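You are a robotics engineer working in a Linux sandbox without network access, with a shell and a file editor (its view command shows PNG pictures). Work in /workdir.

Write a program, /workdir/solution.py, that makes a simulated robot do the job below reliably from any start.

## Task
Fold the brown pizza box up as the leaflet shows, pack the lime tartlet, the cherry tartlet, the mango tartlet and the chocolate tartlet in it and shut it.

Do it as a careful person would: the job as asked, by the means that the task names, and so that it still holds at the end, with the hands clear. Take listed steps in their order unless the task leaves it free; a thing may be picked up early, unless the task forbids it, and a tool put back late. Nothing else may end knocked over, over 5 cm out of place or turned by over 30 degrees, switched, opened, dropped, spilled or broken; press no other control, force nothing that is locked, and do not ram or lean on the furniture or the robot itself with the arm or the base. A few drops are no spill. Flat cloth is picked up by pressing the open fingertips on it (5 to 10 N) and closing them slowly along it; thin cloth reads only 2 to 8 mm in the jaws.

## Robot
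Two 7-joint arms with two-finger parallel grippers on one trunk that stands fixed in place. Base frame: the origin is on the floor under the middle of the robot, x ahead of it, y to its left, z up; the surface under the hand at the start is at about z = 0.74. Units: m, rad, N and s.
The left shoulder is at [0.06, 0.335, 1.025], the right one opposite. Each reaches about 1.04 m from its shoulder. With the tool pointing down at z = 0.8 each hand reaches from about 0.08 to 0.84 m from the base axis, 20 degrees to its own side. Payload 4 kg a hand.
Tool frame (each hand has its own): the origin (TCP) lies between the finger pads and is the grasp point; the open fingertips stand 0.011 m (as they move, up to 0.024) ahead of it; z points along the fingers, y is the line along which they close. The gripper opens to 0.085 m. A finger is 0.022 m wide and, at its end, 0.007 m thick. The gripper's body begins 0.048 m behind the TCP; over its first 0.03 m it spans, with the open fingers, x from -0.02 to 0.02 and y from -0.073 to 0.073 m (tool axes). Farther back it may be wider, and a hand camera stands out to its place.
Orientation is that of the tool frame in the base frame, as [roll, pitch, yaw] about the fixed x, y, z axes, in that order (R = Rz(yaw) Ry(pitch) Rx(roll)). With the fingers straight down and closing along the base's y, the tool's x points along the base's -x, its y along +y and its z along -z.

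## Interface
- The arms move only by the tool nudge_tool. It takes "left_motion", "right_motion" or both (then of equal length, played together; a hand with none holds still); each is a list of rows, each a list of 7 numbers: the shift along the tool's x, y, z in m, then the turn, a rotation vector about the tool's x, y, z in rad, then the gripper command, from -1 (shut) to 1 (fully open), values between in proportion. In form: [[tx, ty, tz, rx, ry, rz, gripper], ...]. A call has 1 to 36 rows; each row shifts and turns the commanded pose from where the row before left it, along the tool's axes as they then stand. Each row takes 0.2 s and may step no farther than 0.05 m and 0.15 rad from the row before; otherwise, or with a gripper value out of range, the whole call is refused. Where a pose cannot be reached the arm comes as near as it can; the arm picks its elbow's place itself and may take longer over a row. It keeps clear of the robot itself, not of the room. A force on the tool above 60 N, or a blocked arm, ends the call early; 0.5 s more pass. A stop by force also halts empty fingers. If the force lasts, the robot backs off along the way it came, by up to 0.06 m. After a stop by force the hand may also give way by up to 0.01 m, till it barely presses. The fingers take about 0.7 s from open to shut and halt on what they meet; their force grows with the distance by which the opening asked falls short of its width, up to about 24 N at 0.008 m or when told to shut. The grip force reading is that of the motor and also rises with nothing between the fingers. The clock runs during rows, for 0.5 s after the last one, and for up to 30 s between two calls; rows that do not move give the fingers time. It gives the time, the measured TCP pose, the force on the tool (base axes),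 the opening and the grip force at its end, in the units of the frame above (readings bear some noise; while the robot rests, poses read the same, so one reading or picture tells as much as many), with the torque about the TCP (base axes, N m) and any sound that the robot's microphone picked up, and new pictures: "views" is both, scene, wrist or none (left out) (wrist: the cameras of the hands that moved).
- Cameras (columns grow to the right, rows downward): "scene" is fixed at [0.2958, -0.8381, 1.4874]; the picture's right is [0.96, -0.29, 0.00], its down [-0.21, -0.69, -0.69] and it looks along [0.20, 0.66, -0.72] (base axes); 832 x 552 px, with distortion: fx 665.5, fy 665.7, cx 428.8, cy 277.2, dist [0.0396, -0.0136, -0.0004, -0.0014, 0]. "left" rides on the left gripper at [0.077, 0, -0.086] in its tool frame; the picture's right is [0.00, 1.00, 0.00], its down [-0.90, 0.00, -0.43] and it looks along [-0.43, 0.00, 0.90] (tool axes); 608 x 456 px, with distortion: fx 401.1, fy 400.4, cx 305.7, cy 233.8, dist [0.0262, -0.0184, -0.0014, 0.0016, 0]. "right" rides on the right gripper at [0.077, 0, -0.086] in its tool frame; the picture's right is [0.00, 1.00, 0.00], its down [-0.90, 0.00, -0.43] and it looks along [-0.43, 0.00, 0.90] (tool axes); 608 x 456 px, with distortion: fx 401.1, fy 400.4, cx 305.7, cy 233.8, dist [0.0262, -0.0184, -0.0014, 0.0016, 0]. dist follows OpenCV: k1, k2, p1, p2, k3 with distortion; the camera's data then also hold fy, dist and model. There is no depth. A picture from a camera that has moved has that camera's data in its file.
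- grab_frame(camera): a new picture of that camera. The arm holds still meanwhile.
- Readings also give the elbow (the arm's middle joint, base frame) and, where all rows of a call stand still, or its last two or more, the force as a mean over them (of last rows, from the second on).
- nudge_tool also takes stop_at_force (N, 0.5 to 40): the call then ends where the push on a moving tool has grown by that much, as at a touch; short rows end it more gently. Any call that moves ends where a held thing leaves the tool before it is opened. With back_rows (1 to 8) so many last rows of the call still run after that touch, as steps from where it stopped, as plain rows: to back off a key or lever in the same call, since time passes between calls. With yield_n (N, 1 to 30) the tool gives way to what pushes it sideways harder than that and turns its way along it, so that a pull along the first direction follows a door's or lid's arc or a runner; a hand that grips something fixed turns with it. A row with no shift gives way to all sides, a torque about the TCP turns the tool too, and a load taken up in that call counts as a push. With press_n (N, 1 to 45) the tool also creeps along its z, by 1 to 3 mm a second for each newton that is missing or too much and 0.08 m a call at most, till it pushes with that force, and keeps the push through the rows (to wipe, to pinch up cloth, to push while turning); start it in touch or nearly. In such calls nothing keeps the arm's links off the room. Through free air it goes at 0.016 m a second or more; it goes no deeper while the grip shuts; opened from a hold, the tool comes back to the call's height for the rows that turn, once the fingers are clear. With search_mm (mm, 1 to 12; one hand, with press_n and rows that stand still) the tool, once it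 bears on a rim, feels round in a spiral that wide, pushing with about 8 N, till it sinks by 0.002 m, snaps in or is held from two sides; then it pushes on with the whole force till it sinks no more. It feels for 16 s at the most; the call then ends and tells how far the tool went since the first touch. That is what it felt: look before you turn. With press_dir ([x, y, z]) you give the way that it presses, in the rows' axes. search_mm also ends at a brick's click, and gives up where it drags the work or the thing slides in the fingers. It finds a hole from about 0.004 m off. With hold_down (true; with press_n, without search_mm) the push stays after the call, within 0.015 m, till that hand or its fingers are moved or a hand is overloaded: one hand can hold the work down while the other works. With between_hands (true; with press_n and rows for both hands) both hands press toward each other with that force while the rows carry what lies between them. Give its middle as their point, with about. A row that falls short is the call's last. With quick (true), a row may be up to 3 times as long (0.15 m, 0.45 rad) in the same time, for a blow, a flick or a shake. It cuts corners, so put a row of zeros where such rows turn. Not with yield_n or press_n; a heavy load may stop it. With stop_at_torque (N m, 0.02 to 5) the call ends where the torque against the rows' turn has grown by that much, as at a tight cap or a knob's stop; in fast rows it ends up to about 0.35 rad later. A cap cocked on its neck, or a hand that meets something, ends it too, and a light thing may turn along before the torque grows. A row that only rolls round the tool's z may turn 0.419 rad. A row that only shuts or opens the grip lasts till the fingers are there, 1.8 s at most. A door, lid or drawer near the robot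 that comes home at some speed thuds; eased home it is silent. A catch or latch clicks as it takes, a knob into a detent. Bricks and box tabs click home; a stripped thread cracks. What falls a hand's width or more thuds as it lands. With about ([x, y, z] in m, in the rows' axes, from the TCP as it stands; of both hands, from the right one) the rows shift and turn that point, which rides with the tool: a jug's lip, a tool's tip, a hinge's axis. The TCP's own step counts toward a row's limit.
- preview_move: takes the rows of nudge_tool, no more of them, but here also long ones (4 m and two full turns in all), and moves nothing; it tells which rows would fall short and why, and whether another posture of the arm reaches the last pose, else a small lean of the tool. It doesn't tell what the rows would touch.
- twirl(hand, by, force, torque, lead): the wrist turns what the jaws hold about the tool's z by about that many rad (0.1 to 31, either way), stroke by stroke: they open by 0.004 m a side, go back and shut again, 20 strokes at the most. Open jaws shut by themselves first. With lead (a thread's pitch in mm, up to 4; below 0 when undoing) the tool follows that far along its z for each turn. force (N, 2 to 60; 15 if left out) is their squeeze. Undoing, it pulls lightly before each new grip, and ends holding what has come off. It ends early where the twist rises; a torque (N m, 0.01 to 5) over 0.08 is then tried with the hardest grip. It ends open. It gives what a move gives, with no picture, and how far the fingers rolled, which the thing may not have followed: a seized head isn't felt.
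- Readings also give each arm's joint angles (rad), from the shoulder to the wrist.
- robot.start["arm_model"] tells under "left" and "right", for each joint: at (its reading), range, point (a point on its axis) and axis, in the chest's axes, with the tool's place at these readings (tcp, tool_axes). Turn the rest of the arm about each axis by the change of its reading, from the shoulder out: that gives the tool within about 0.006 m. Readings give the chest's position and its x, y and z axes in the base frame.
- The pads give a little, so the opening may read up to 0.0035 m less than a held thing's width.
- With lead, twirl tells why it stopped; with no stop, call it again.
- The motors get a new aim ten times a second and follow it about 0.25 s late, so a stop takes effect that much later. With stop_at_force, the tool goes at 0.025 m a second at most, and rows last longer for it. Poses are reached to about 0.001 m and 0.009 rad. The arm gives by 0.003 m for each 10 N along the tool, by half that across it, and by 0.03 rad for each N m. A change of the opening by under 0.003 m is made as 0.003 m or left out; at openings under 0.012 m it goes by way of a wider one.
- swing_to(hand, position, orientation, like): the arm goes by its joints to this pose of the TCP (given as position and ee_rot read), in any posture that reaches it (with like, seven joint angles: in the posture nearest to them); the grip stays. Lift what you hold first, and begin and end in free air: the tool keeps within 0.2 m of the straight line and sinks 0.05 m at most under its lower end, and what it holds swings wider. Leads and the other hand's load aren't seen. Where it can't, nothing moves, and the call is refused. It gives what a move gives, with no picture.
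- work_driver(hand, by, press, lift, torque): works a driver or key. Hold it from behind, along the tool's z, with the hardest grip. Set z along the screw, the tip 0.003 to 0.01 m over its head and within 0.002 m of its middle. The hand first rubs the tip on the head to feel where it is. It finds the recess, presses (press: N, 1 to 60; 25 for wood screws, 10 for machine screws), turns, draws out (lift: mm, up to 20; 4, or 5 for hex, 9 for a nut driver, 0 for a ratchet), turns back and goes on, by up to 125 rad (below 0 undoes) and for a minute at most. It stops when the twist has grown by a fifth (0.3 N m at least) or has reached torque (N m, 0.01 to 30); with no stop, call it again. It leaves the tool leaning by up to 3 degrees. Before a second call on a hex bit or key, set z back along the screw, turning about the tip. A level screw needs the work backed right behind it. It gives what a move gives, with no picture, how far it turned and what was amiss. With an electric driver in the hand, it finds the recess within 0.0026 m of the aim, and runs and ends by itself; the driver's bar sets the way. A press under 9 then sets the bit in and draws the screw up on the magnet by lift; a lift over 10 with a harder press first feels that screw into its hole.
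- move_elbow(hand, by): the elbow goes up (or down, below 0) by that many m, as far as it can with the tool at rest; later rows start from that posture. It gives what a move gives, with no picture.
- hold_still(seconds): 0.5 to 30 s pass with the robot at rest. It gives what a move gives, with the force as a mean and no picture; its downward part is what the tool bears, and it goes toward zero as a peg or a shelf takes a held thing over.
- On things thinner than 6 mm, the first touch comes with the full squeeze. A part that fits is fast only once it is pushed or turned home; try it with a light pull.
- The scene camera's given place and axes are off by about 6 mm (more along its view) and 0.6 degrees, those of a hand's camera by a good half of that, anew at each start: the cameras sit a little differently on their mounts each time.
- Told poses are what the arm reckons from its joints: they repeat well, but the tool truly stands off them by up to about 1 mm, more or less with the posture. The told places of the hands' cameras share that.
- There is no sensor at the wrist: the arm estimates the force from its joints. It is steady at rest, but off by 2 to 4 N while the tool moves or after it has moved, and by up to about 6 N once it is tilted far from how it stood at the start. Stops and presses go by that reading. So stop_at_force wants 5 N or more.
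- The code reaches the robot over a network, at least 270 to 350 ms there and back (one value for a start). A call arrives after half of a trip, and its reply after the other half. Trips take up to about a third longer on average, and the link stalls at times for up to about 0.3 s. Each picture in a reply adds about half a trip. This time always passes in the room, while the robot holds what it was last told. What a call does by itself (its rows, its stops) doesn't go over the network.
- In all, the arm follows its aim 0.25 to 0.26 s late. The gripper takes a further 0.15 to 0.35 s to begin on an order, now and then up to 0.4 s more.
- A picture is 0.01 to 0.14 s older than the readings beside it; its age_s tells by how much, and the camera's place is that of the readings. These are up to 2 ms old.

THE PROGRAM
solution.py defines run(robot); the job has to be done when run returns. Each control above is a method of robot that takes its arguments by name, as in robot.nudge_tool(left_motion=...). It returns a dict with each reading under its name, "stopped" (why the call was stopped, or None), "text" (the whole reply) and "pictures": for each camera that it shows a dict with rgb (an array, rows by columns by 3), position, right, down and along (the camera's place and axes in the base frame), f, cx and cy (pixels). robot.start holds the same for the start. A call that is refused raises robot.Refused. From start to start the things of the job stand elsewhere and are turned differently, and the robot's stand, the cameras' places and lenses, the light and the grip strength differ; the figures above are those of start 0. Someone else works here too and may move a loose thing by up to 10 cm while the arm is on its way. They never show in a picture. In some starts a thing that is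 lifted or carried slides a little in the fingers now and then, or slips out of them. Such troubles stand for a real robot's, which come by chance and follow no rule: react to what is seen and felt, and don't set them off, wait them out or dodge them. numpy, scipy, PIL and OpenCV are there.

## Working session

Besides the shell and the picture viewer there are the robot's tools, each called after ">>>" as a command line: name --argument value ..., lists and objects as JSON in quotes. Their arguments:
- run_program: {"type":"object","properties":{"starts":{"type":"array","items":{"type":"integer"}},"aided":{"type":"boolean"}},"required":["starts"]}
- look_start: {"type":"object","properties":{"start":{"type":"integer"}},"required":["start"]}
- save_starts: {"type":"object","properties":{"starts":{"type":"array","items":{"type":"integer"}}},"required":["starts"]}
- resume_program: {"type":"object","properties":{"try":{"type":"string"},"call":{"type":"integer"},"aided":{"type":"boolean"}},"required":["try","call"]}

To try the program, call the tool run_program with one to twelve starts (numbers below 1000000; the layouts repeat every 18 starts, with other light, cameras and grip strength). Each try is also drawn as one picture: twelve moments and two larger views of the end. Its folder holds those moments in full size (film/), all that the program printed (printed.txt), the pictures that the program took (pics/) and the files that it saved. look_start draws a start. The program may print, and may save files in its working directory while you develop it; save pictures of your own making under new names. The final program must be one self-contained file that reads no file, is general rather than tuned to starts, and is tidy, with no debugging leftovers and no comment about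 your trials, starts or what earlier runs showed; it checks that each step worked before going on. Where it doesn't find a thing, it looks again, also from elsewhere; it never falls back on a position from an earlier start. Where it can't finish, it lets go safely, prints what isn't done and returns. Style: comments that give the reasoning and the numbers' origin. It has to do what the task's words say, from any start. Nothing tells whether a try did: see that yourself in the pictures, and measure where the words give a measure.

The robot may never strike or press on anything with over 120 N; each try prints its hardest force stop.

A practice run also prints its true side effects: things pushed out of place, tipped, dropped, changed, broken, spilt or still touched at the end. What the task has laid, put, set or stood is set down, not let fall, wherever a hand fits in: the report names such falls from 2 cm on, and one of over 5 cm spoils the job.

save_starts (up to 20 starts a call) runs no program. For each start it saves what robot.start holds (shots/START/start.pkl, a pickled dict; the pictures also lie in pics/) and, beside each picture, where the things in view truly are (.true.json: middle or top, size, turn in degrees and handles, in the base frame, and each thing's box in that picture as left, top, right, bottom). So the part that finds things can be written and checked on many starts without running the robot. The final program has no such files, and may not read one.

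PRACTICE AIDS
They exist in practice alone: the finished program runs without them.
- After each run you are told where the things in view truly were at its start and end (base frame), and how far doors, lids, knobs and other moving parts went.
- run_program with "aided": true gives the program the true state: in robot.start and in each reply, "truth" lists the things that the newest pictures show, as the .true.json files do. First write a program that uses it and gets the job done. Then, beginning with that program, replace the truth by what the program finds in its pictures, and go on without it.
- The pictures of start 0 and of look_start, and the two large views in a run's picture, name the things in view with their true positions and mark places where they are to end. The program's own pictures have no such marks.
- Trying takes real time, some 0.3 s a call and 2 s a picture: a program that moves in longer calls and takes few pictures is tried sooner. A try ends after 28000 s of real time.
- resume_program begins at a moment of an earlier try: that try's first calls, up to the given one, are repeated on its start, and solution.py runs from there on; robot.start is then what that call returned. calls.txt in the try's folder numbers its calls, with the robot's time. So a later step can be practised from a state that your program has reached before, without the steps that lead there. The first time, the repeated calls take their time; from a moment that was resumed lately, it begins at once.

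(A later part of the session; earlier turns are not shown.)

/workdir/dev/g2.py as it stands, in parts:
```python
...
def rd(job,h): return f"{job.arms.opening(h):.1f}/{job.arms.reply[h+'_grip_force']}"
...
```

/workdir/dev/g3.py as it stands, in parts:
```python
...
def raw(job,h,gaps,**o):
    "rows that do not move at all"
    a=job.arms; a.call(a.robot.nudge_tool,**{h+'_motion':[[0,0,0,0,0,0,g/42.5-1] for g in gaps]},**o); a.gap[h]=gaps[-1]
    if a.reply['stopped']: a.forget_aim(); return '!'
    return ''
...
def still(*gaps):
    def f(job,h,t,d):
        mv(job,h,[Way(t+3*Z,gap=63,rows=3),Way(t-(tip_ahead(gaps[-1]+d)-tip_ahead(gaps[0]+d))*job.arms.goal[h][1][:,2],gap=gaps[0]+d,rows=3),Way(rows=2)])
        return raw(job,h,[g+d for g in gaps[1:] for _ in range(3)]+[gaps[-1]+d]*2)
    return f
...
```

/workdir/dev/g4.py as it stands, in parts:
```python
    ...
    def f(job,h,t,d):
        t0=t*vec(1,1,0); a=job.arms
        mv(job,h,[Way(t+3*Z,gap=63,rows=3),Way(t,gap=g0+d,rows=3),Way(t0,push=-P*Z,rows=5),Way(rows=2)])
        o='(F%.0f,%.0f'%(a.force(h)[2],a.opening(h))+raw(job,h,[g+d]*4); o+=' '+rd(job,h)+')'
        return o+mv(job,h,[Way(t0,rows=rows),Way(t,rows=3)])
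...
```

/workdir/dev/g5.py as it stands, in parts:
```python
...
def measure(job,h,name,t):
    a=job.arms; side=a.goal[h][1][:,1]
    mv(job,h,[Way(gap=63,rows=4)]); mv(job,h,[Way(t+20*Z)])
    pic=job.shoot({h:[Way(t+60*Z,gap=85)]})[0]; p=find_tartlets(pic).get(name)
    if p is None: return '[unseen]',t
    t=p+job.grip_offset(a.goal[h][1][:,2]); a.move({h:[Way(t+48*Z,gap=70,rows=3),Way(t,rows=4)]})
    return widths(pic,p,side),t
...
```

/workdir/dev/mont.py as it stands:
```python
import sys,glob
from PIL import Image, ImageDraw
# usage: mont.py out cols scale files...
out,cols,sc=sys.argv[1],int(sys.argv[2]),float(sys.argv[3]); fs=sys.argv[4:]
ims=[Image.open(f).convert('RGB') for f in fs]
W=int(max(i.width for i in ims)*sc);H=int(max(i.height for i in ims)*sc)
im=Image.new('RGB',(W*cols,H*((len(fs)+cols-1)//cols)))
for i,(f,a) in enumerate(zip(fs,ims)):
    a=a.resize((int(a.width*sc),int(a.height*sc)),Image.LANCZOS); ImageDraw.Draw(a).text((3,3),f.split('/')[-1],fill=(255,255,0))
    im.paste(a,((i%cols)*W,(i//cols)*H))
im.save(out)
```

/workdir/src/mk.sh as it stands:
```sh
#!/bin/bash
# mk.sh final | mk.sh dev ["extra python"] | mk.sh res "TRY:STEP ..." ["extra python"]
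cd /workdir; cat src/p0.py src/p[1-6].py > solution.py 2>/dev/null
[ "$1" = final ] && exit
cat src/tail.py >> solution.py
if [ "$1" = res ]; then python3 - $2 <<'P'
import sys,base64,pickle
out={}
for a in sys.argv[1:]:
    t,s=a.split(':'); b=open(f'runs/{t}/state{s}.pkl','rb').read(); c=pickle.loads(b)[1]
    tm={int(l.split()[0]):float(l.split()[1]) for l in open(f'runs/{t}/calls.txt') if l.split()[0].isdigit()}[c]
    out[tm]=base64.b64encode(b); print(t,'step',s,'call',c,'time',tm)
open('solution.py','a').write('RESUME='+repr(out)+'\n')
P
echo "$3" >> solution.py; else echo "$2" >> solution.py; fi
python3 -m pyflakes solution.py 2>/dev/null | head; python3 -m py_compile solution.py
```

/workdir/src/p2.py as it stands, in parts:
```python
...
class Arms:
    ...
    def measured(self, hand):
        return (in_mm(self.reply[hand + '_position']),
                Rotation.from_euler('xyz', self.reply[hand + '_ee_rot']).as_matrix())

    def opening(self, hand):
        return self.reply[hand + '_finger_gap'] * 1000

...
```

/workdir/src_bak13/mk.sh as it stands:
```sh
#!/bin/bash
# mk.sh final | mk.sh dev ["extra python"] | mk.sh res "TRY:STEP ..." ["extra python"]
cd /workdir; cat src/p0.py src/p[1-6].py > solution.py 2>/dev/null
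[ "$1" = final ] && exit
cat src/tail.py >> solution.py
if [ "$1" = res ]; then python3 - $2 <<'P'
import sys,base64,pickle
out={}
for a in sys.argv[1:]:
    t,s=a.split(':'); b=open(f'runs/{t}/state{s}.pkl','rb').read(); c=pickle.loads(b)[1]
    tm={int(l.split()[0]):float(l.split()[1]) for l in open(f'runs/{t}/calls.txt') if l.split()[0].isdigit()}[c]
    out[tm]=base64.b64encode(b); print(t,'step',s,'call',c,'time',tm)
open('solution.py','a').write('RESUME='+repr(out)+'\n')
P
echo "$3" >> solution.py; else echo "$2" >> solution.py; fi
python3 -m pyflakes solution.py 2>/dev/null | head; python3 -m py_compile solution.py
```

>>> run_program --starts '[23,245,248,249,254,255,228,42]'

```text
start 23: the program ran to its end; ended at 275 s after 94 calls; force stops 0; side effects: none; picture: runs/104_start23/film.png
truly, at the start (base frame, m): brown pizza box middle [0.601, 0.109, 0.741], turned 36.0 degrees; lime tartlet middle [0.603, 0.505, 0.755], turned -14.0 degrees; brown pizza box inside top [0.6, 0.11, 0.743], turned 36.0 degrees; cherry tartlet middle [0.638, -0.334, 0.755], turned 28.0 degrees; mango tartlet middle [0.761, 0.412, 0.755], turned 68.0 degrees; chocolate tartlet middle [0.624, -0.173, 0.755], turned -174.0 degrees; brown pizza box right lid wing middle [0.549, 0.359, 0.741], turned to 0.0 degrees (shut 90.0, open 0.0); brown pizza box left front ear middle [0.58, -0.055, 0.741], turned to 0.0 degrees (shut 90.0, open 0.0); brown pizza box lid middle [0.467, 0.297, 0.741], turned to 0.0 degrees (shut 90.0, open 0.0); brown pizza box lid flap middle [0.403, 0.385, 0.741], turned to 0.0 degrees (shut 90.0, open 0.0); brown pizza box right back ear middle [0.625, 0.27, 0.741], turned to 0.0 degrees (shut 90.0, open 0.0); brown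 pizza box left side middle [0.509, 0.043, 0.741], turned to 0.0 degrees (shut 90.0, open 0.0); brown pizza box back wall middle [0.532, 0.205, 0.741], turned to -0.0 degrees (shut 90.0, open 0.0); brown pizza box left lid wing middle [0.381, 0.239, 0.741], turned to 0.0 degrees (shut 90.0, open 0.0); brown pizza box wall top middle [0.685, -0.008, 0.741], turned to 0.0 degrees (shut 90.0, open 0.0); brown pizza box inner wall middle [0.699, -0.027, 0.741], turned to 0.0 degrees (shut 90.0, open 0.0)
truly, at the end (base frame, m): brown pizza box middle [0.601, 0.109, 0.741], turned 36.0 degrees; lime tartlet middle [0.603, 0.506, 0.755], turned -13.0 degrees; brown pizza box inside top [0.6, 0.11, 0.743], turned 36.0 degrees; cherry tartlet middle [0.638, -0.334, 0.755], turned 29.0 degrees; mango tartlet middle [0.857, 0.474, 0.755], turned 133.0 degrees; chocolate tartlet middle [0.624, -0.174, 0.755], turned -174.0 degrees; brown pizza box lid flap middle [0.403, 0.385, 0.741], turned to 0.0 degrees (shut 90.0, open 0.0); brown pizza box lid middle [0.467, 0.297, 0.741], turned to 0.0 degrees (shut 90.0, open 0.0); brown pizza box right lid wing middle [0.549, 0.359, 0.741], turned to 0.0 degrees (shut 90.0, open 0.0); brown pizza box left lid wing middle [0.381, 0.239, 0.741], turned to 0.0 degrees (shut 90.0, open 0.0)
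truly, parts that move: brown pizza box right lid wing turns from 90 (shut) to 0 (open) degrees: 0 at the start, 0 to 0 on the way, 0 at the end; brown pizza box left front ear turns from 90 (shut) to 0 (open) degrees: 0 at the start, 0 to 0 on the way, 0 at the end; brown pizza box lid turns from 90 (shut) to 0 (open) degrees: 0 at the start, 0 to 0 on the way, 0 at the end; brown pizza box lid flap turns from 90 (shut) to 0 (open) degrees: 0 at the start, 0 to 0 on the way, 0 at the end; brown pizza box right back ear turns from 90 (shut) to 0 (open) degrees: 0 at the start, 0 to 0 on the way, 0 at the end; brown pizza box left side turns from 90 (shut) to 0 (open) degrees: 0 at the start, 0 to 0 on the way, 0 at the end; brown pizza box back wall turns from 90 (shut) to 0 (open) degrees: -0 at the start, -0 to -0 on the way, -0 at the end; brown pizza box left lid wing turns from 90 (shut) to 0 (open) degrees: 0 at the start, 0 to 0 on the way, 0 at the end
SLIP mango stopped in row 23 (lef NOT SEEN

start 245: the program ran to its end; ended at 252 s after 92 calls; force stops 0; side effects: none; picture: runs/104_start245/film.png
truly, at the start (base frame, m): brown pizza box middle [0.594, 0.064, 0.741], turned 168.0 degrees; lime tartlet middle [0.613, 0.391, 0.755], turned 145.0 degrees; brown pizza box inside top [0.594, 0.062, 0.743], turned 168.0 degrees; cherry tartlet middle [0.48, -0.336, 0.755], turned 38.0 degrees; mango tartlet middle [0.799, 0.408, 0.755], turned -168.0 degrees; chocolate tartlet middle [0.679, -0.343, 0.755], turned -90.0 degrees; brown pizza box right front ear middle [0.509, 0.205, 0.741], turned to -0.0 degrees (shut 90.0, open 0.0); brown pizza box right lid wing middle [0.444, -0.144, 0.741], turned to 0.0 degrees (shut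 90.0, open 0.0); brown pizza box front wall middle [0.619, 0.18, 0.741], turned to -0.0 degrees (shut 90.0, open 0.0); brown pizza box wall top middle [0.624, 0.204, 0.741], turned to 0.0 degrees (shut 90.0, open 0.0); brown pizza box right side middle [0.484, 0.087, 0.741], turned to 0.0 degrees (shut 90.0, open 0.0); brown pizza box inner wall middle [0.629, 0.228, 0.741], turned to 0.0 degrees (shut 90.0, open 0.0); brown pizza box lid middle [0.546, -0.162, 0.741], turned to 0.0 degrees (shut 90.0, open 0.0); brown pizza box right back ear middle [0.459, -0.028, 0.741], turned to 0.0 degrees (shut 90.0, open 0.0); brown pizza box lid flap middle [0.524, -0.269, 0.741], turned to 0.0 degrees (shut 90.0, open 0.0); brown pizza box back wall middle [0.57, -0.052, 0.741], turned to -0.0 degrees (shut 90.0, open 0.0)
truly, at the end (base frame, m): brown pizza box middle [0.594, 0.064, 0.741], turned 168.0 degrees; lime tartlet middle [0.613, 0.404, 0.755], turned 146.0 degrees; cherry tartlet middle [0.481, -0.336, 0.755], turned 37.0 degrees; mango tartlet middle [0.8, 0.42, 0.755], turned -168.0 degrees; chocolate tartlet middle [0.678, -0.344, 0.755], turned -90.0 degrees; brown pizza box lid flap middle [0.524, -0.269, 0.741], turned to 0.0 degrees (shut 90.0, open 0.0)
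truly, parts that move: brown pizza box right front ear turns from 90 (shut) to 0 (open) degrees: -0 at the start, -0 to -0 on the way, -0 at the end; brown pizza box right lid wing turns from 90 (shut) to 0 (open) degrees: 0 at the start, 0 to 0 on the way, 0 at the end; brown pizza box front wall turns from 90 (shut) to 0 (open) degrees: -0 at the start, -0 to -0 on the way, -0 at the end; brown pizza box wall top turns from 90 (shut) to 0 (open) degrees: 0 at the start, 0 to 0 on the way, 0 at the end; brown pizza box right side turns from 90 (shut) to 0 (open) degrees: 0 at the start, 0 to 0 on the way, 0 at the end; brown pizza box inner wall turns from 90 (shut) to 0 (open) degrees: 0 at the start, 0 to 0 on the way, 0 at the end; brown pizza box lid turns from 90 (shut) to 0 (open) degrees: 0 at the start, 0 to 0 on the way, 0 at the end; brown pizza box right back ear turns from 90 (shut) to 0 (open) degrees: 0 at the start, 0 to 0 on the way, 0 at the end

start 248: the program ran to its end; ended at 245 s after 85 calls; force stops 0; side effects: none; picture: runs/104_start248/film.png
truly, at the start (base frame, m): brown pizza box middle [0.636, -0.062, 0.741], turned 31.0 degrees; lime tartlet middle [0.49, 0.384, 0.755], turned -75.0 degrees; brown pizza box inside top [0.635, -0.06, 0.743], turned 31.0 degrees; cherry tartlet middle [0.669, -0.346, 0.755], turned 83.0 degrees; mango tartlet middle [0.739, 0.329, 0.755], turned 162.0 degrees; chocolate tartlet middle [0.815, -0.337, 0.755], turned 76.0 degrees; brown pizza box lid flap middle [0.463, 0.231, 0.741], turned to 0.0 degrees (shut 90.0, open 0.0); brown pizza box lid middle [0.518, 0.137, 0.741], turned to 0.0 degrees (shut 90.0, open 0.0); brown pizza box right lid wing middle [0.606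, 0.193, 0.741], turned to 0.0 degrees (shut 90.0, open 0.0); brown pizza box left lid wing middle [0.427, 0.087, 0.741], turned to 0.0 degrees (shut 90.0, open 0.0); brown pizza box left side middle [0.538, -0.119, 0.741], turned to 0.0 degrees (shut 90.0, open 0.0); brown pizza box left front ear middle [0.599, -0.223, 0.741], turned to 0.0 degrees (shut 90.0, open 0.0); brown pizza box back wall middle [0.575, 0.04, 0.741], turned to -0.0 degrees (shut 90.0, open 0.0); brown pizza box right back ear middle [0.673, 0.097, 0.741], turned to 0.0 degrees (shut 90.0, open 0.0); brown pizza box left back ear middle [0.478, -0.018, 0.741], turned to 0.0 degrees (shut 90.0, open 0.0); brown pizza box front wall middle [0.696, -0.164, 0.741], turned to -0.0 degrees (shut 90.0, open 0.0)
truly, at the end (base frame, m): brown pizza box middle [0.636, -0.062, 0.741], turned 31.0 degrees; lime tartlet middle [0.533, 0.328, 0.755], turned -78.0 degrees; brown pizza box inside top [0.635, -0.06, 0.743], turned 31.0 degrees; cherry tartlet middle [0.668, -0.35, 0.755], turned 82.0 degrees; mango tartlet middle [0.738, 0.328, 0.755], turned 163.0 degrees; chocolate tartlet middle [0.815, -0.34, 0.755], turned 77.0 degrees; brown pizza box lid flap middle [0.463, 0.231, 0.741], turned to 0.0 degrees (shut 90.0, open 0.0)
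truly, parts that move: brown pizza box lid flap turns from 90 (shut) to 0 (open) degrees: 0 at the start, 0 to 0 on the way, 0 at the end; brown pizza box lid turns from 90 (shut) to 0 (open) degrees: 0 at the start, 0 to 0 on the way, 0 at the end; brown pizza box right lid wing turns from 90 (shut) to 0 (open) degrees: 0 at the start, 0 to 0 on the way, 0 at the end; brown pizza box left lid wing turns from 90 (shut) to 0 (open) degrees: 0 at the start, 0 to 0 on the way, 0 at the end; brown pizza box left side turns from 90 (shut) to 0 (open) degrees: 0 at the start, 0 to 0 on the way, 0 at the end; brown pizza box left front ear turns from 90 (shut) to 0 (open) degrees: 0 at the start, 0 to 0 on the way, 0 at the end; brown pizza box back wall turns from 90 (shut) to 0 (open) degrees: -0 at the start, -0 to -0 on the way, -0 at the end; brown pizza box right back ear turns from 90 (shut) to 0 (open) degrees: 0 at the start, 0 to 0 on the way, 0 at the end

start 249: the program ran to its end; ended at 261 s after 92 calls; force stops 0; side effects: none; picture: runs/104_start249/film.png
truly, at the start (base frame, m): brown pizza box middle [0.645, -0.053, 0.741], turned -8.0 degrees; lime tartlet middle [0.539, 0.329, 0.755], turned -127.0 degrees; brown pizza box inside top [0.646, -0.051, 0.743], turned -8.0 degrees; cherry tartlet middle [0.613, -0.382, 0.755], turned -115.0 degrees; mango tartlet middle [0.727, 0.367, 0.755], turned 175.0 degrees; chocolate tartlet middle [0.733, -0.299, 0.755], turned 100.0 degrees; brown pizza box left lid wing middle [0.575, 0.193, 0.741], turned to 0.0 degrees (shut 90.0, open 0.0); brown pizza box left back ear middle [0.55, 0.079, 0.741], turned to 0.0 degrees (shut 90.0, open 0.0); brown pizza box lid middle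 [0.677, 0.176, 0.741], turned to 0.0 degrees (shut 90.0, open 0.0); brown pizza box left front ear middle [0.517, -0.157, 0.741], turned to -0.0 degrees (shut 90.0, open 0.0); brown pizza box back wall middle [0.662, 0.064, 0.741], turned to -0.0 degrees (shut 90.0, open 0.0); brown pizza box lid flap middle [0.692, 0.284, 0.741], turned to 0.0 degrees (shut 90.0, open 0.0); brown pizza box left side middle [0.533, -0.038, 0.741], turned to 0.0 degrees (shut 90.0, open 0.0); brown pizza box wall top middle [0.626, -0.195, 0.741], turned to 0.0 degrees (shut 90.0, open 0.0); brown pizza box front wall middle [0.629, -0.17, 0.741], turned to -0.0 degrees (shut 90.0, open 0.0); brown pizza box inner wall middle [0.622, -0.219, 0.741], turned to 0.0 degrees (shut 90.0, open 0.0)
truly, at the end (base frame, m): brown pizza box middle [0.645, -0.053, 0.741], turned -8.0 degrees; lime tartlet middle [0.539, 0.328, 0.755], turned -127.0 degrees; brown pizza box inside top [0.646, -0.051, 0.743], turned -8.0 degrees; cherry tartlet middle [0.613, -0.386, 0.755], turned -117.0 degrees; mango tartlet middle [0.727, 0.365, 0.755], turned 174.0 degrees; chocolate tartlet middle [0.734, -0.303, 0.755], turned 101.0 degrees
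truly, parts that move: brown pizza box left lid wing turns from 90 (shut) to 0 (open) degrees: 0 at the start, 0 to 0 on the way, 0 at the end; brown pizza box left back ear turns from 90 (shut) to 0 (open) degrees: 0 at the start, 0 to 0 on the way, 0 at the end; brown pizza box lid turns from 90 (shut) to 0 (open) degrees: 0 at the start, 0 to 0 on the way, 0 at the end; brown pizza box left front ear turns from 90 (shut) to 0 (open) degrees: -0 at the start, -0 to -0 on the way, -0 at the end; brown pizza box back wall turns from 90 (shut) to 0 (open) degrees: -0 at the start, -0 to -0 on the way, -0 at the end; brown pizza box lid flap turns from 90 (shut) to 0 (open) degrees: 0 at the start, 0 to 0 on the way, 0 at the end; brown pizza box left side turns from 90 (shut) to 0 (open) degrees: 0 at the start, 0 to 0 on the way, 0 at the end; brown pizza box wall top turns from 90 (shut) to 0 (open) degrees: 0 at the start, 0 to 0 on the way, 0 at the end

start 254: the program ran to its end; ended at 253 s after 92 calls; force stops 0; side effects: none; picture: runs/104_start254/film.png
truly, at the start (base frame, m): brown pizza box middle [0.502, -0.019, 0.741], turned 11.0 degrees; lime tartlet middle [0.543, 0.441, 0.755], turned -115.0 degrees; brown pizza box inside top [0.501, -0.017, 0.743], turned 11.0 degrees; cherry tartlet middle [0.395, -0.38, 0.755], turned -120.0 degrees; mango tartlet middle [0.636, 0.363, 0.755], turned 111.0 degrees; chocolate tartlet middle [0.67, -0.332, 0.755], turned 85.0 degrees; brown pizza box inner wall middle [0.533, -0.183, 0.741], turned to 0.0 degrees (shut 90.0, open 0.0); brown pizza box wall top middle [0.528, -0.159, 0.741], turned to 0.0 degrees (shut 90.0, open 0.0); brown pizza box front wall middle [0.524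, -0.135, 0.741], turned to -0.0 degrees (shut 90.0, open 0.0); brown pizza box left front ear middle [0.413, -0.158, 0.741], turned to 0.0 degrees (shut 90.0, open 0.0); brown pizza box right front ear middle [0.635, -0.115, 0.741], turned to 0.0 degrees (shut 90.0, open 0.0); brown pizza box lid middle [0.458, 0.209, 0.741], turned to 0.0 degrees (shut 90.0, open 0.0); brown pizza box left side middle [0.39, -0.04, 0.741], turned to 0.0 degrees (shut 90.0, open 0.0); brown pizza box left lid wing middle [0.356, 0.192, 0.741], turned to 0.0 degrees (shut 90.0, open 0.0); brown pizza box back wall middle [0.479, 0.098, 0.741], turned to -0.0 degrees (shut 90.0, open 0.0); brown pizza box left back ear middle [0.369, 0.076, 0.741], turned to 0.0 degrees (shut 90.0, open 0.0)
truly, at the end (base frame, m): brown pizza box middle [0.502, -0.019, 0.741], turned 11.0 degrees; lime tartlet middle [0.543, 0.442, 0.755], turned -115.0 degrees; brown pizza box inside top [0.501, -0.017, 0.743], turned 11.0 degrees; cherry tartlet middle [0.395, -0.38, 0.755], turned -120.0 degrees; mango tartlet middle [0.636, 0.364, 0.755], turned 111.0 degrees; chocolate tartlet middle [0.67, -0.332, 0.755], turned 85.0 degrees; brown pizza box lid flap middle [0.438, 0.315, 0.741], turned to 0.0 degrees (shut 90.0, open 0.0); brown pizza box left lid wing middle [0.356, 0.192, 0.741], turned to 0.0 degrees (shut 90.0, open 0.0)
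truly, parts that move: brown pizza box inner wall turns from 90 (shut) to 0 (open) degrees: 0 at the start, 0 to 0 on the way, 0 at the end; brown pizza box wall top turns from 90 (shut) to 0 (open) degrees: 0 at the start, 0 to 0 on the way, 0 at the end; brown pizza box front wall turns from 90 (shut) to 0 (open) degrees: -0 at the start, -0 to -0 on the way, -0 at the end; brown pizza box left front ear turns from 90 (shut) to 0 (open) degrees: 0 at the start, 0 to 0 on the way, 0 at the end; brown pizza box right front ear turns from 90 (shut) to 0 (open) degrees: 0 at the start, 0 to 0 on the way, 0 at the end; brown pizza box lid turns from 90 (shut) to 0 (open) degrees: 0 at the start, 0 to 0 on the way, 0 at the end; brown pizza box left side turns from 90 (shut) to 0 (open) degrees: 0 at the start, 0 to 0 on the way, 0 at the end; brown pizza box left lid wing turns from 90 (shut) to 0 (open) degrees: 0 at the start, 0 to 0 on the way, 0 at the end

start 255: the program ran to its end; ended at 262 s after 93 calls; force stops 0; side effects: none; picture: runs/104_start255/film.png
truly, at the start (base frame, m): brown pizza box middle [0.575, -0.197, 0.741], turned -5.0 degrees; lime tartlet middle [0.761, 0.269, 0.755], turned -99.0 degrees; brown pizza box inside top [0.575, -0.195, 0.743], turned -5.0 degrees; cherry tartlet middle [0.64, -0.5, 0.755], turned -70.0 degrees; mango tartlet middle [0.596, 0.292, 0.755], turned 106.0 degrees; chocolate tartlet middle [0.786, -0.383, 0.755], turned -86.0 degrees; brown pizza box left lid wing middle [0.493, 0.046, 0.741], turned to 0.0 degrees (shut 90.0, open 0.0); brown pizza box left back ear middle [0.473, -0.069, 0.741], turned to 0.0 degrees (shut 90.0, open 0.0); brown pizza box lid middle [0.596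, 0.034, 0.741], turned to 0.0 degrees (shut 90.0, open 0.0); brown pizza box lid flap middle [0.607, 0.142, 0.741], turned to 0.0 degrees (shut 90.0, open 0.0); brown pizza box back wall middle [0.586, -0.079, 0.741], turned to -0.0 degrees (shut 90.0, open 0.0); brown pizza box left front ear middle [0.451, -0.306, 0.741], turned to -0.0 degrees (shut 90.0, open 0.0); brown pizza box left side middle [0.462, -0.186, 0.741], turned to 0.0 degrees (shut 90.0, open 0.0); brown pizza box right lid wing middle [0.7, 0.027, 0.741], turned to 0.0 degrees (shut 90.0, open 0.0); brown pizza box front wall middle [0.563, -0.314, 0.741], turned to -0.0 degrees (shut 90.0, open 0.0); brown pizza box wall top middle [0.561, -0.339, 0.741], turned to 0.0 degrees (shut 90.0, open 0.0)
truly, at the end (base frame, m): brown pizza box middle [0.575, -0.197, 0.741], turned -5.0 degrees; lime tartlet middle [0.729, 0.203, 0.755], turned -98.0 degrees; brown pizza box inside top [0.575, -0.195, 0.743], turned -5.0 degrees; cherry tartlet middle [0.639, -0.5, 0.755], turned -70.0 degrees; mango tartlet middle [0.596, 0.289, 0.755], turned 105.0 degrees; chocolate tartlet middle [0.786, -0.384, 0.755], turned -86.0 degrees; brown pizza box left front ear middle [0.451, -0.306, 0.741], turned to -0.0 degrees (shut 90.0, open 0.0); brown pizza box inner wall middle [0.559, -0.363, 0.741], turned to 0.0 degrees (shut 90.0, open 0.0); brown pizza box wall top middle [0.561, -0.339, 0.741], turned to 0.0 degrees (shut 90.0, open 0.0); brown pizza box front wall middle [0.563, -0.314, 0.741], turned to -0.0 degrees (shut 90.0, open 0.0)
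truly, parts that move: brown pizza box left lid wing turns from 90 (shut) to 0 (open) degrees: 0 at the start, 0 to 0 on the way, 0 at the end; brown pizza box left back ear turns from 90 (shut) to 0 (open) degrees: 0 at the start, 0 to 0 on the way, 0 at the end; brown pizza box lid turns from 90 (shut) to 0 (open) degrees: 0 at the start, 0 to 0 on the way, 0 at the end; brown pizza box lid flap turns from 90 (shut) to 0 (open) degrees: 0 at the start, 0 to 0 on the way, 0 at the end; brown pizza box back wall turns from 90 (shut) to 0 (open) degrees: -0 at the start, -0 to -0 on the way, -0 at the end; brown pizza box left front ear turns from 90 (shut) to 0 (open) degrees: -0 at the start, -0 to -0 on the way, -0 at the end; brown pizza box left side turns from 90 (shut) to 0 (open) degrees: 0 at the start, 0 to 0 on the way, 0 at the end; brown pizza box right lid wing turns from 90 (shut) to 0 (open) degrees: 0 at the start, 0 to 0 on the way, 0 at the end

start 228: the program ran to its end; ended at 257 s after 94 calls; force stops 0; side effects: none; picture: runs/104_start228/film.png
truly, at the start (base frame, m): brown pizza box middle [0.578, -0.032, 0.741], turned -14.0 degrees; lime tartlet middle [0.674, 0.386, 0.755], turned -102.0 degrees; brown pizza box inside top [0.578, -0.03, 0.743], turned -14.0 degrees; cherry tartlet middle [0.436, -0.38, 0.755], turned -177.0 degrees; mango tartlet middle [0.439, 0.305, 0.755], turned 88.0 degrees; chocolate tartlet middle [0.607, -0.449, 0.755], turned -84.0 degrees; brown pizza box inner wall middle [0.538, -0.195, 0.741], turned to 0.0 degrees (shut 90.0, open 0.0); brown pizza box wall top middle [0.544, -0.171, 0.741], turned to 0.0 degrees (shut 90.0, open 0.0); brown pizza box front wall middle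 [0.55, -0.147, 0.741], turned to -0.0 degrees (shut 90.0, open 0.0); brown pizza box left front ear middle [0.439, -0.122, 0.741], turned to -0.0 degrees (shut 90.0, open 0.0); brown pizza box left back ear middle [0.496, 0.109, 0.741], turned to 0.0 degrees (shut 90.0, open 0.0); brown pizza box left lid wing middle [0.533, 0.22, 0.741], turned to 0.0 degrees (shut 90.0, open 0.0); brown pizza box right front ear middle [0.659, -0.176, 0.741], turned to -0.0 degrees (shut 90.0, open 0.0); brown pizza box left side middle [0.468, -0.005, 0.741], turned to 0.0 degrees (shut 90.0, open 0.0); brown pizza box back wall middle [0.606, 0.083, 0.741], turned to -0.0 degrees (shut 90.0, open 0.0); brown pizza box lid middle [0.633, 0.193, 0.741], turned to 0.0 degrees (shut 90.0, open 0.0)
truly, at the end (base frame, m): brown pizza box middle [0.578, -0.032, 0.741], turned -14.0 degrees; lime tartlet middle [0.674, 0.39, 0.755], turned -101.0 degrees; cherry tartlet middle [0.373, -0.333, 0.755], turned -176.0 degrees; mango tartlet middle [0.438, 0.307, 0.755], turned 88.0 degrees; chocolate tartlet middle [0.607, -0.452, 0.755], turned -84.0 degrees
truly, parts that move: brown pizza box inner wall turns from 90 (shut) to 0 (open) degrees: 0 at the start, 0 to 0 on the way, 0 at the end; brown pizza box wall top turns from 90 (shut) to 0 (open) degrees: 0 at the start, 0 to 0 on the way, 0 at the end; brown pizza box front wall turns from 90 (shut) to 0 (open) degrees: -0 at the start, -0 to -0 on the way, -0 at the end; brown pizza box left front ear turns from 90 (shut) to 0 (open) degrees: -0 at the start, -0 to -0 on the way, -0 at the end; brown pizza box left back ear turns from 90 (shut) to 0 (open) degrees: 0 at the start, 0 to 0 on the way, 0 at the end; brown pizza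 box left lid wing turns from 90 (shut) to 0 (open) degrees: 0 at the start, 0 to 0 on the way, 0 at the end; brown pizza box right front ear turns from 90 (shut) to 0 (open) degrees: -0 at the start, -0 to -0 on the way, -0 at the end; brown pizza box left side turns from 90 (shut) to 0 (open) degrees: 0 at the start, 0 to 0 on the way, 0 at the end

start 42: the program ran to its end; ended at 225 s after 81 calls; force stops 0; side effects: none; picture: runs/104_start42/film.png
truly, at the start (base frame, m): brown pizza box middle [0.609, -0.133, 0.741], turned 5.0 degrees; lime tartlet middle [0.512, 0.276, 0.755], turned 56.0 degrees; brown pizza box inside top [0.609, -0.131, 0.743], turned 5.0 degrees; cherry tartlet middle [0.546, -0.415, 0.755], turned -139.0 degrees; mango tartlet middle [0.709, 0.263, 0.755], turned 47.0 degrees; chocolate tartlet middle [0.675, -0.465, 0.755], turned -177.0 degrees; brown pizza box lid middle [0.588, 0.097, 0.741], turned to 0.0 degrees (shut 90.0, open 0.0); brown pizza box left lid wing middle [0.484, 0.091, 0.741], turned to 0.0 degrees (shut 90.0, open 0.0); brown pizza box left front ear middle [0.508, -0.263, 0.741], turned to 0.0 degrees (shut 90.0, open 0.0); brown pizza box back wall middle [0.598, -0.015, 0.741], turned to -0.0 degrees (shut 90.0, open 0.0); brown pizza box left back ear middle [0.486, -0.026, 0.741], turned to 0.0 degrees (shut 90.0, open 0.0); brown pizza box lid flap middle [0.578, 0.205, 0.741], turned to 0.0 degrees (shut 90.0, open 0.0); brown pizza box right lid wing middle [0.691, 0.11, 0.741], turned to 0.0 degrees (shut 90.0, open 0.0); brown pizza box left side middle [0.497, -0.144, 0.741], turned to 0.0 degrees (shut 90.0, open 0.0); brown pizza box front wall middle [0.62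, -0.251, 0.741], turned to -0.0 degrees (shut 90.0, open 0.0); brown pizza box wall top middle [0.623, -0.276, 0.741], turned to 0.0 degrees (shut 90.0, open 0.0)
truly, at the end (base frame, m): brown pizza box middle [0.609, -0.133, 0.741], turned 5.0 degrees; lime tartlet middle [0.511, 0.28, 0.755], turned 56.0 degrees; brown pizza box inside top [0.609, -0.131, 0.743], turned 5.0 degrees; cherry tartlet middle [0.547, -0.417, 0.755], turned -139.0 degrees; mango tartlet middle [0.762, 0.204, 0.755], turned -69.0 degrees; chocolate tartlet middle [0.675, -0.467, 0.755], turned -177.0 degrees; brown pizza box left front ear middle [0.508, -0.263, 0.741], turned to 0.0 degrees (shut 90.0, open 0.0)
truly, parts that move: brown pizza box lid turns from 90 (shut) to 0 (open) degrees: 0 at the start, 0 to 0 on the way, 0 at the end; brown pizza box left lid wing turns from 90 (shut) to 0 (open) degrees: 0 at the start, 0 to 0 on the way, 0 at the end; brown pizza box left front ear turns from 90 (shut) to 0 (open) degrees: 0 at the start, 0 to 0 on the way, 0 at the end; brown pizza box back wall turns from 90 (shut) to 0 (open) degrees: -0 at the start, -0 to -0 on the way, -0 at the end; brown pizza box left back ear turns from 90 (shut) to 0 (open) degrees: 0 at the start, 0 to 0 on the way, 0 at the end; brown pizza box lid flap turns from 90 (shut) to 0 (open) degrees: 0 at the start, 0 to 0 on the way, 0 at the end; brown pizza box right lid wing turns from 90 (shut) to 0 (open) degrees: 0 at the start, 0 to 0 on the way, 0 at the end; brown pizza box left side turns from 90 (shut) to 0 (open) degrees: 0 at the start, 0 to 0 on the way, 0 at the end
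SLIP mango stopped in row 25 (lef NOT SEEN
```

```bash
cd /workdir; grep -h -B1 -A4 "held thing" runs/104_start23/log.txt runs/104_start42/log.txt | sed 's/F\[[^]]*\]//g' | cut -c1-170; ls runs/104_start23/pics/*left.png | tr '\n' ' ' | sed 's/runs.104_start23.pics.//g'; echo; ls runs/104_start42/pics/*left.png | sed 's/runs.104_start42.pics.//g'| tr '\n' ' '
```

```text
[77] 229s jaws<pick:234 l[763.5 412.6   7.4]  g49.7/10.1 r[ 430.1 -429.5  260. ]  g63.4/0.1
[78] 234s carry<EXP:928 l[723.7 412.7  71.1]  g45.7/0.0 r[ 430.  -429.7  259.9]  g63.4/0.1 stopped in row 23 (left hand): the held thing left the tool; the commanded pose
[79] 237s let_go<carry:957 l[723.3 412.5  74.6]  g63.4/0.1 r[ 430.  -429.8  259.9]  g63.4/0.0
[80] 238s jaws<let_go:234 l[723.3 412.6  74.7]  g63.4/0.0 r[ 430.  -429.8  259.9]  g63.4/0.1
[81] 240s let_go<carry:958 l[722.8 412.2 139.7]  g63.4/0.0 r[ 430.1 -429.7  259.9]  g63.4/0.0
[82] 241s shoot<EXP:766 l[722.9 412.4  75. ]  g85.3/0.1 r[ 430.  -429.7  259.9]  g63.4/0.1
--
[31] 92s jaws<pick:234 l[707.6 264.1   5.9]  g49.8/12.4 r[ 429.7 -430.2  260.2]  g63.1/0.1
[32] 98s carry<EXP:928 l[707.8 264.2  69.1]  g44.5/0.1 r[ 429.8 -430.2  260.2]  g63.1/0.1 stopped in row 25 (left hand): the held thing left the tool; the commanded pose 
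[33] 100s let_go<carry:957 l[707.8 264.3  72.8]  g62.7/0.1 r[ 429.8 -430.2  260.2]  g63.1/0.1
[34] 101s jaws<let_go:234 l[707.8 264.3  72.8]  g62.7/0.1 r[ 429.8 -430.2  260.2]  g63.1/0.0
[35] 103s let_go<carry:958 l[707.3 264.4 138.1]  g62.7/0.1 r[ 429.9 -430.1  260.1]  g63.1/0.1
[36] 104s shoot<EXP:766 l[707.3 264.   73.8]  g84.7/0.0 r[ 429.8 -430.2  260.2]  g63.1/0.1
000_left.png 003_left.png 004_left.png 006_left.png 008_left.png 011_left.png 043_left.png 072_left.png 099_left.png 110_left.png 124_left.png 
000_left.png 001_left.png 002_left.png 004_left.png 007_left.png 038_left.png 050_left.png 068_left.png 108_left.png 
```

```bash
cd /workdir; python3 dev/mont.py /tmp/m.png 3 0.75 runs/104_start23/pics/110_left.png runs/104_start23/pics/124_left.png runs/104_start42/pics/050_left.png runs/104_start42/pics/108_left.png $(ls runs/104_start23/film/* | tail -1) $(ls runs/104_start42/film/* | tail -1); ls runs/104_start23/film/ runs/090_start210/film | tr '\n' ' '
```

```text
runs/090_start210/film: 00_0s.png 01_16s.png 02_21s.png 03_33s.png 04_48s.png 05_53s.png 06_71s.png 07_77s.png 08_94s.png 09_107s.png 10_116s.png 11_132s.png  runs/104_start23/film/: 00_0s.png 01_33s.png 02_53s.png 03_66s.png 04_82s.png 05_100s.png 06_122s.png 07_148s.png 08_177s.png 09_199s.png 10_237s.png 11_275s.png 
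```

View /tmp/m.png

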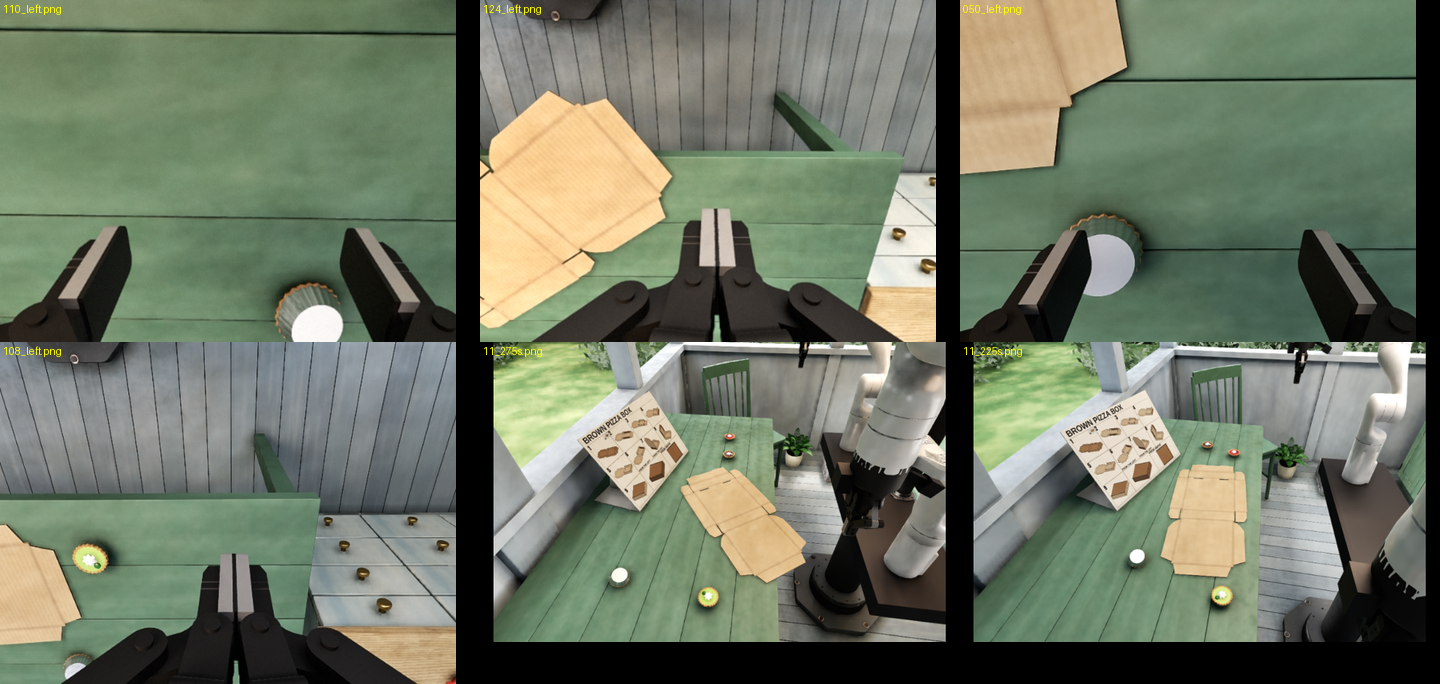

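```bash
cd /workdir
cat > dev/g9.py <<'E'
def relax(asked,n):
    def fn(job,h,name,t):
        a=job.arms; o,t=measure(job,h,name,t); side=a.measured(h)[1][:,1]; g0,eases=asked[name]; f=still(62,g0)
        o+=f(job,h,t,0)+rd(job,h)+' '
        for i in range(n if name!='chocolate' else n//3):
            e=eases[i%len(eases)]
            x=raw(job,h,[g0+e]*3); g,F=a.opening(h),a.reply[h+'_grip_force']
            if x or F<.8 or F>13 or g>53.5:
                o+=f' R{i}/{e}:{x}'+rd(job,h)+' '
                if name in('cherry','mango'): break
                f(job,h,t,0); continue
            o+='%x'%round(F)
            x=raw(job,h,[g0]*3); g,F=a.opening(h),a.reply[h+'_grip_force']
            if x or F<5 or F>19 or g>53:
                o+=f' T{i}:{x}'+rd(job,h)+' '
                if name in('cherry','mango'): break
                f(job,h,t,0); continue
        return o+' '+measure(job,h,name,t)[0]
    return fn
E
src/mk.sh dev "$(cat dev/g2.py dev/g3.py dev/g4.py dev/g5.py dev/g9.py; echo "EXP=experiment(relax({'lime':(46.5,(3.2,4)),'cherry':(45.5,(3.2,3.2,4)),'mango':(45.5,(3.2,3.2,4)),'chocolate':(47.5,(3.2,))},36))")"
```

```text
(no output)
```

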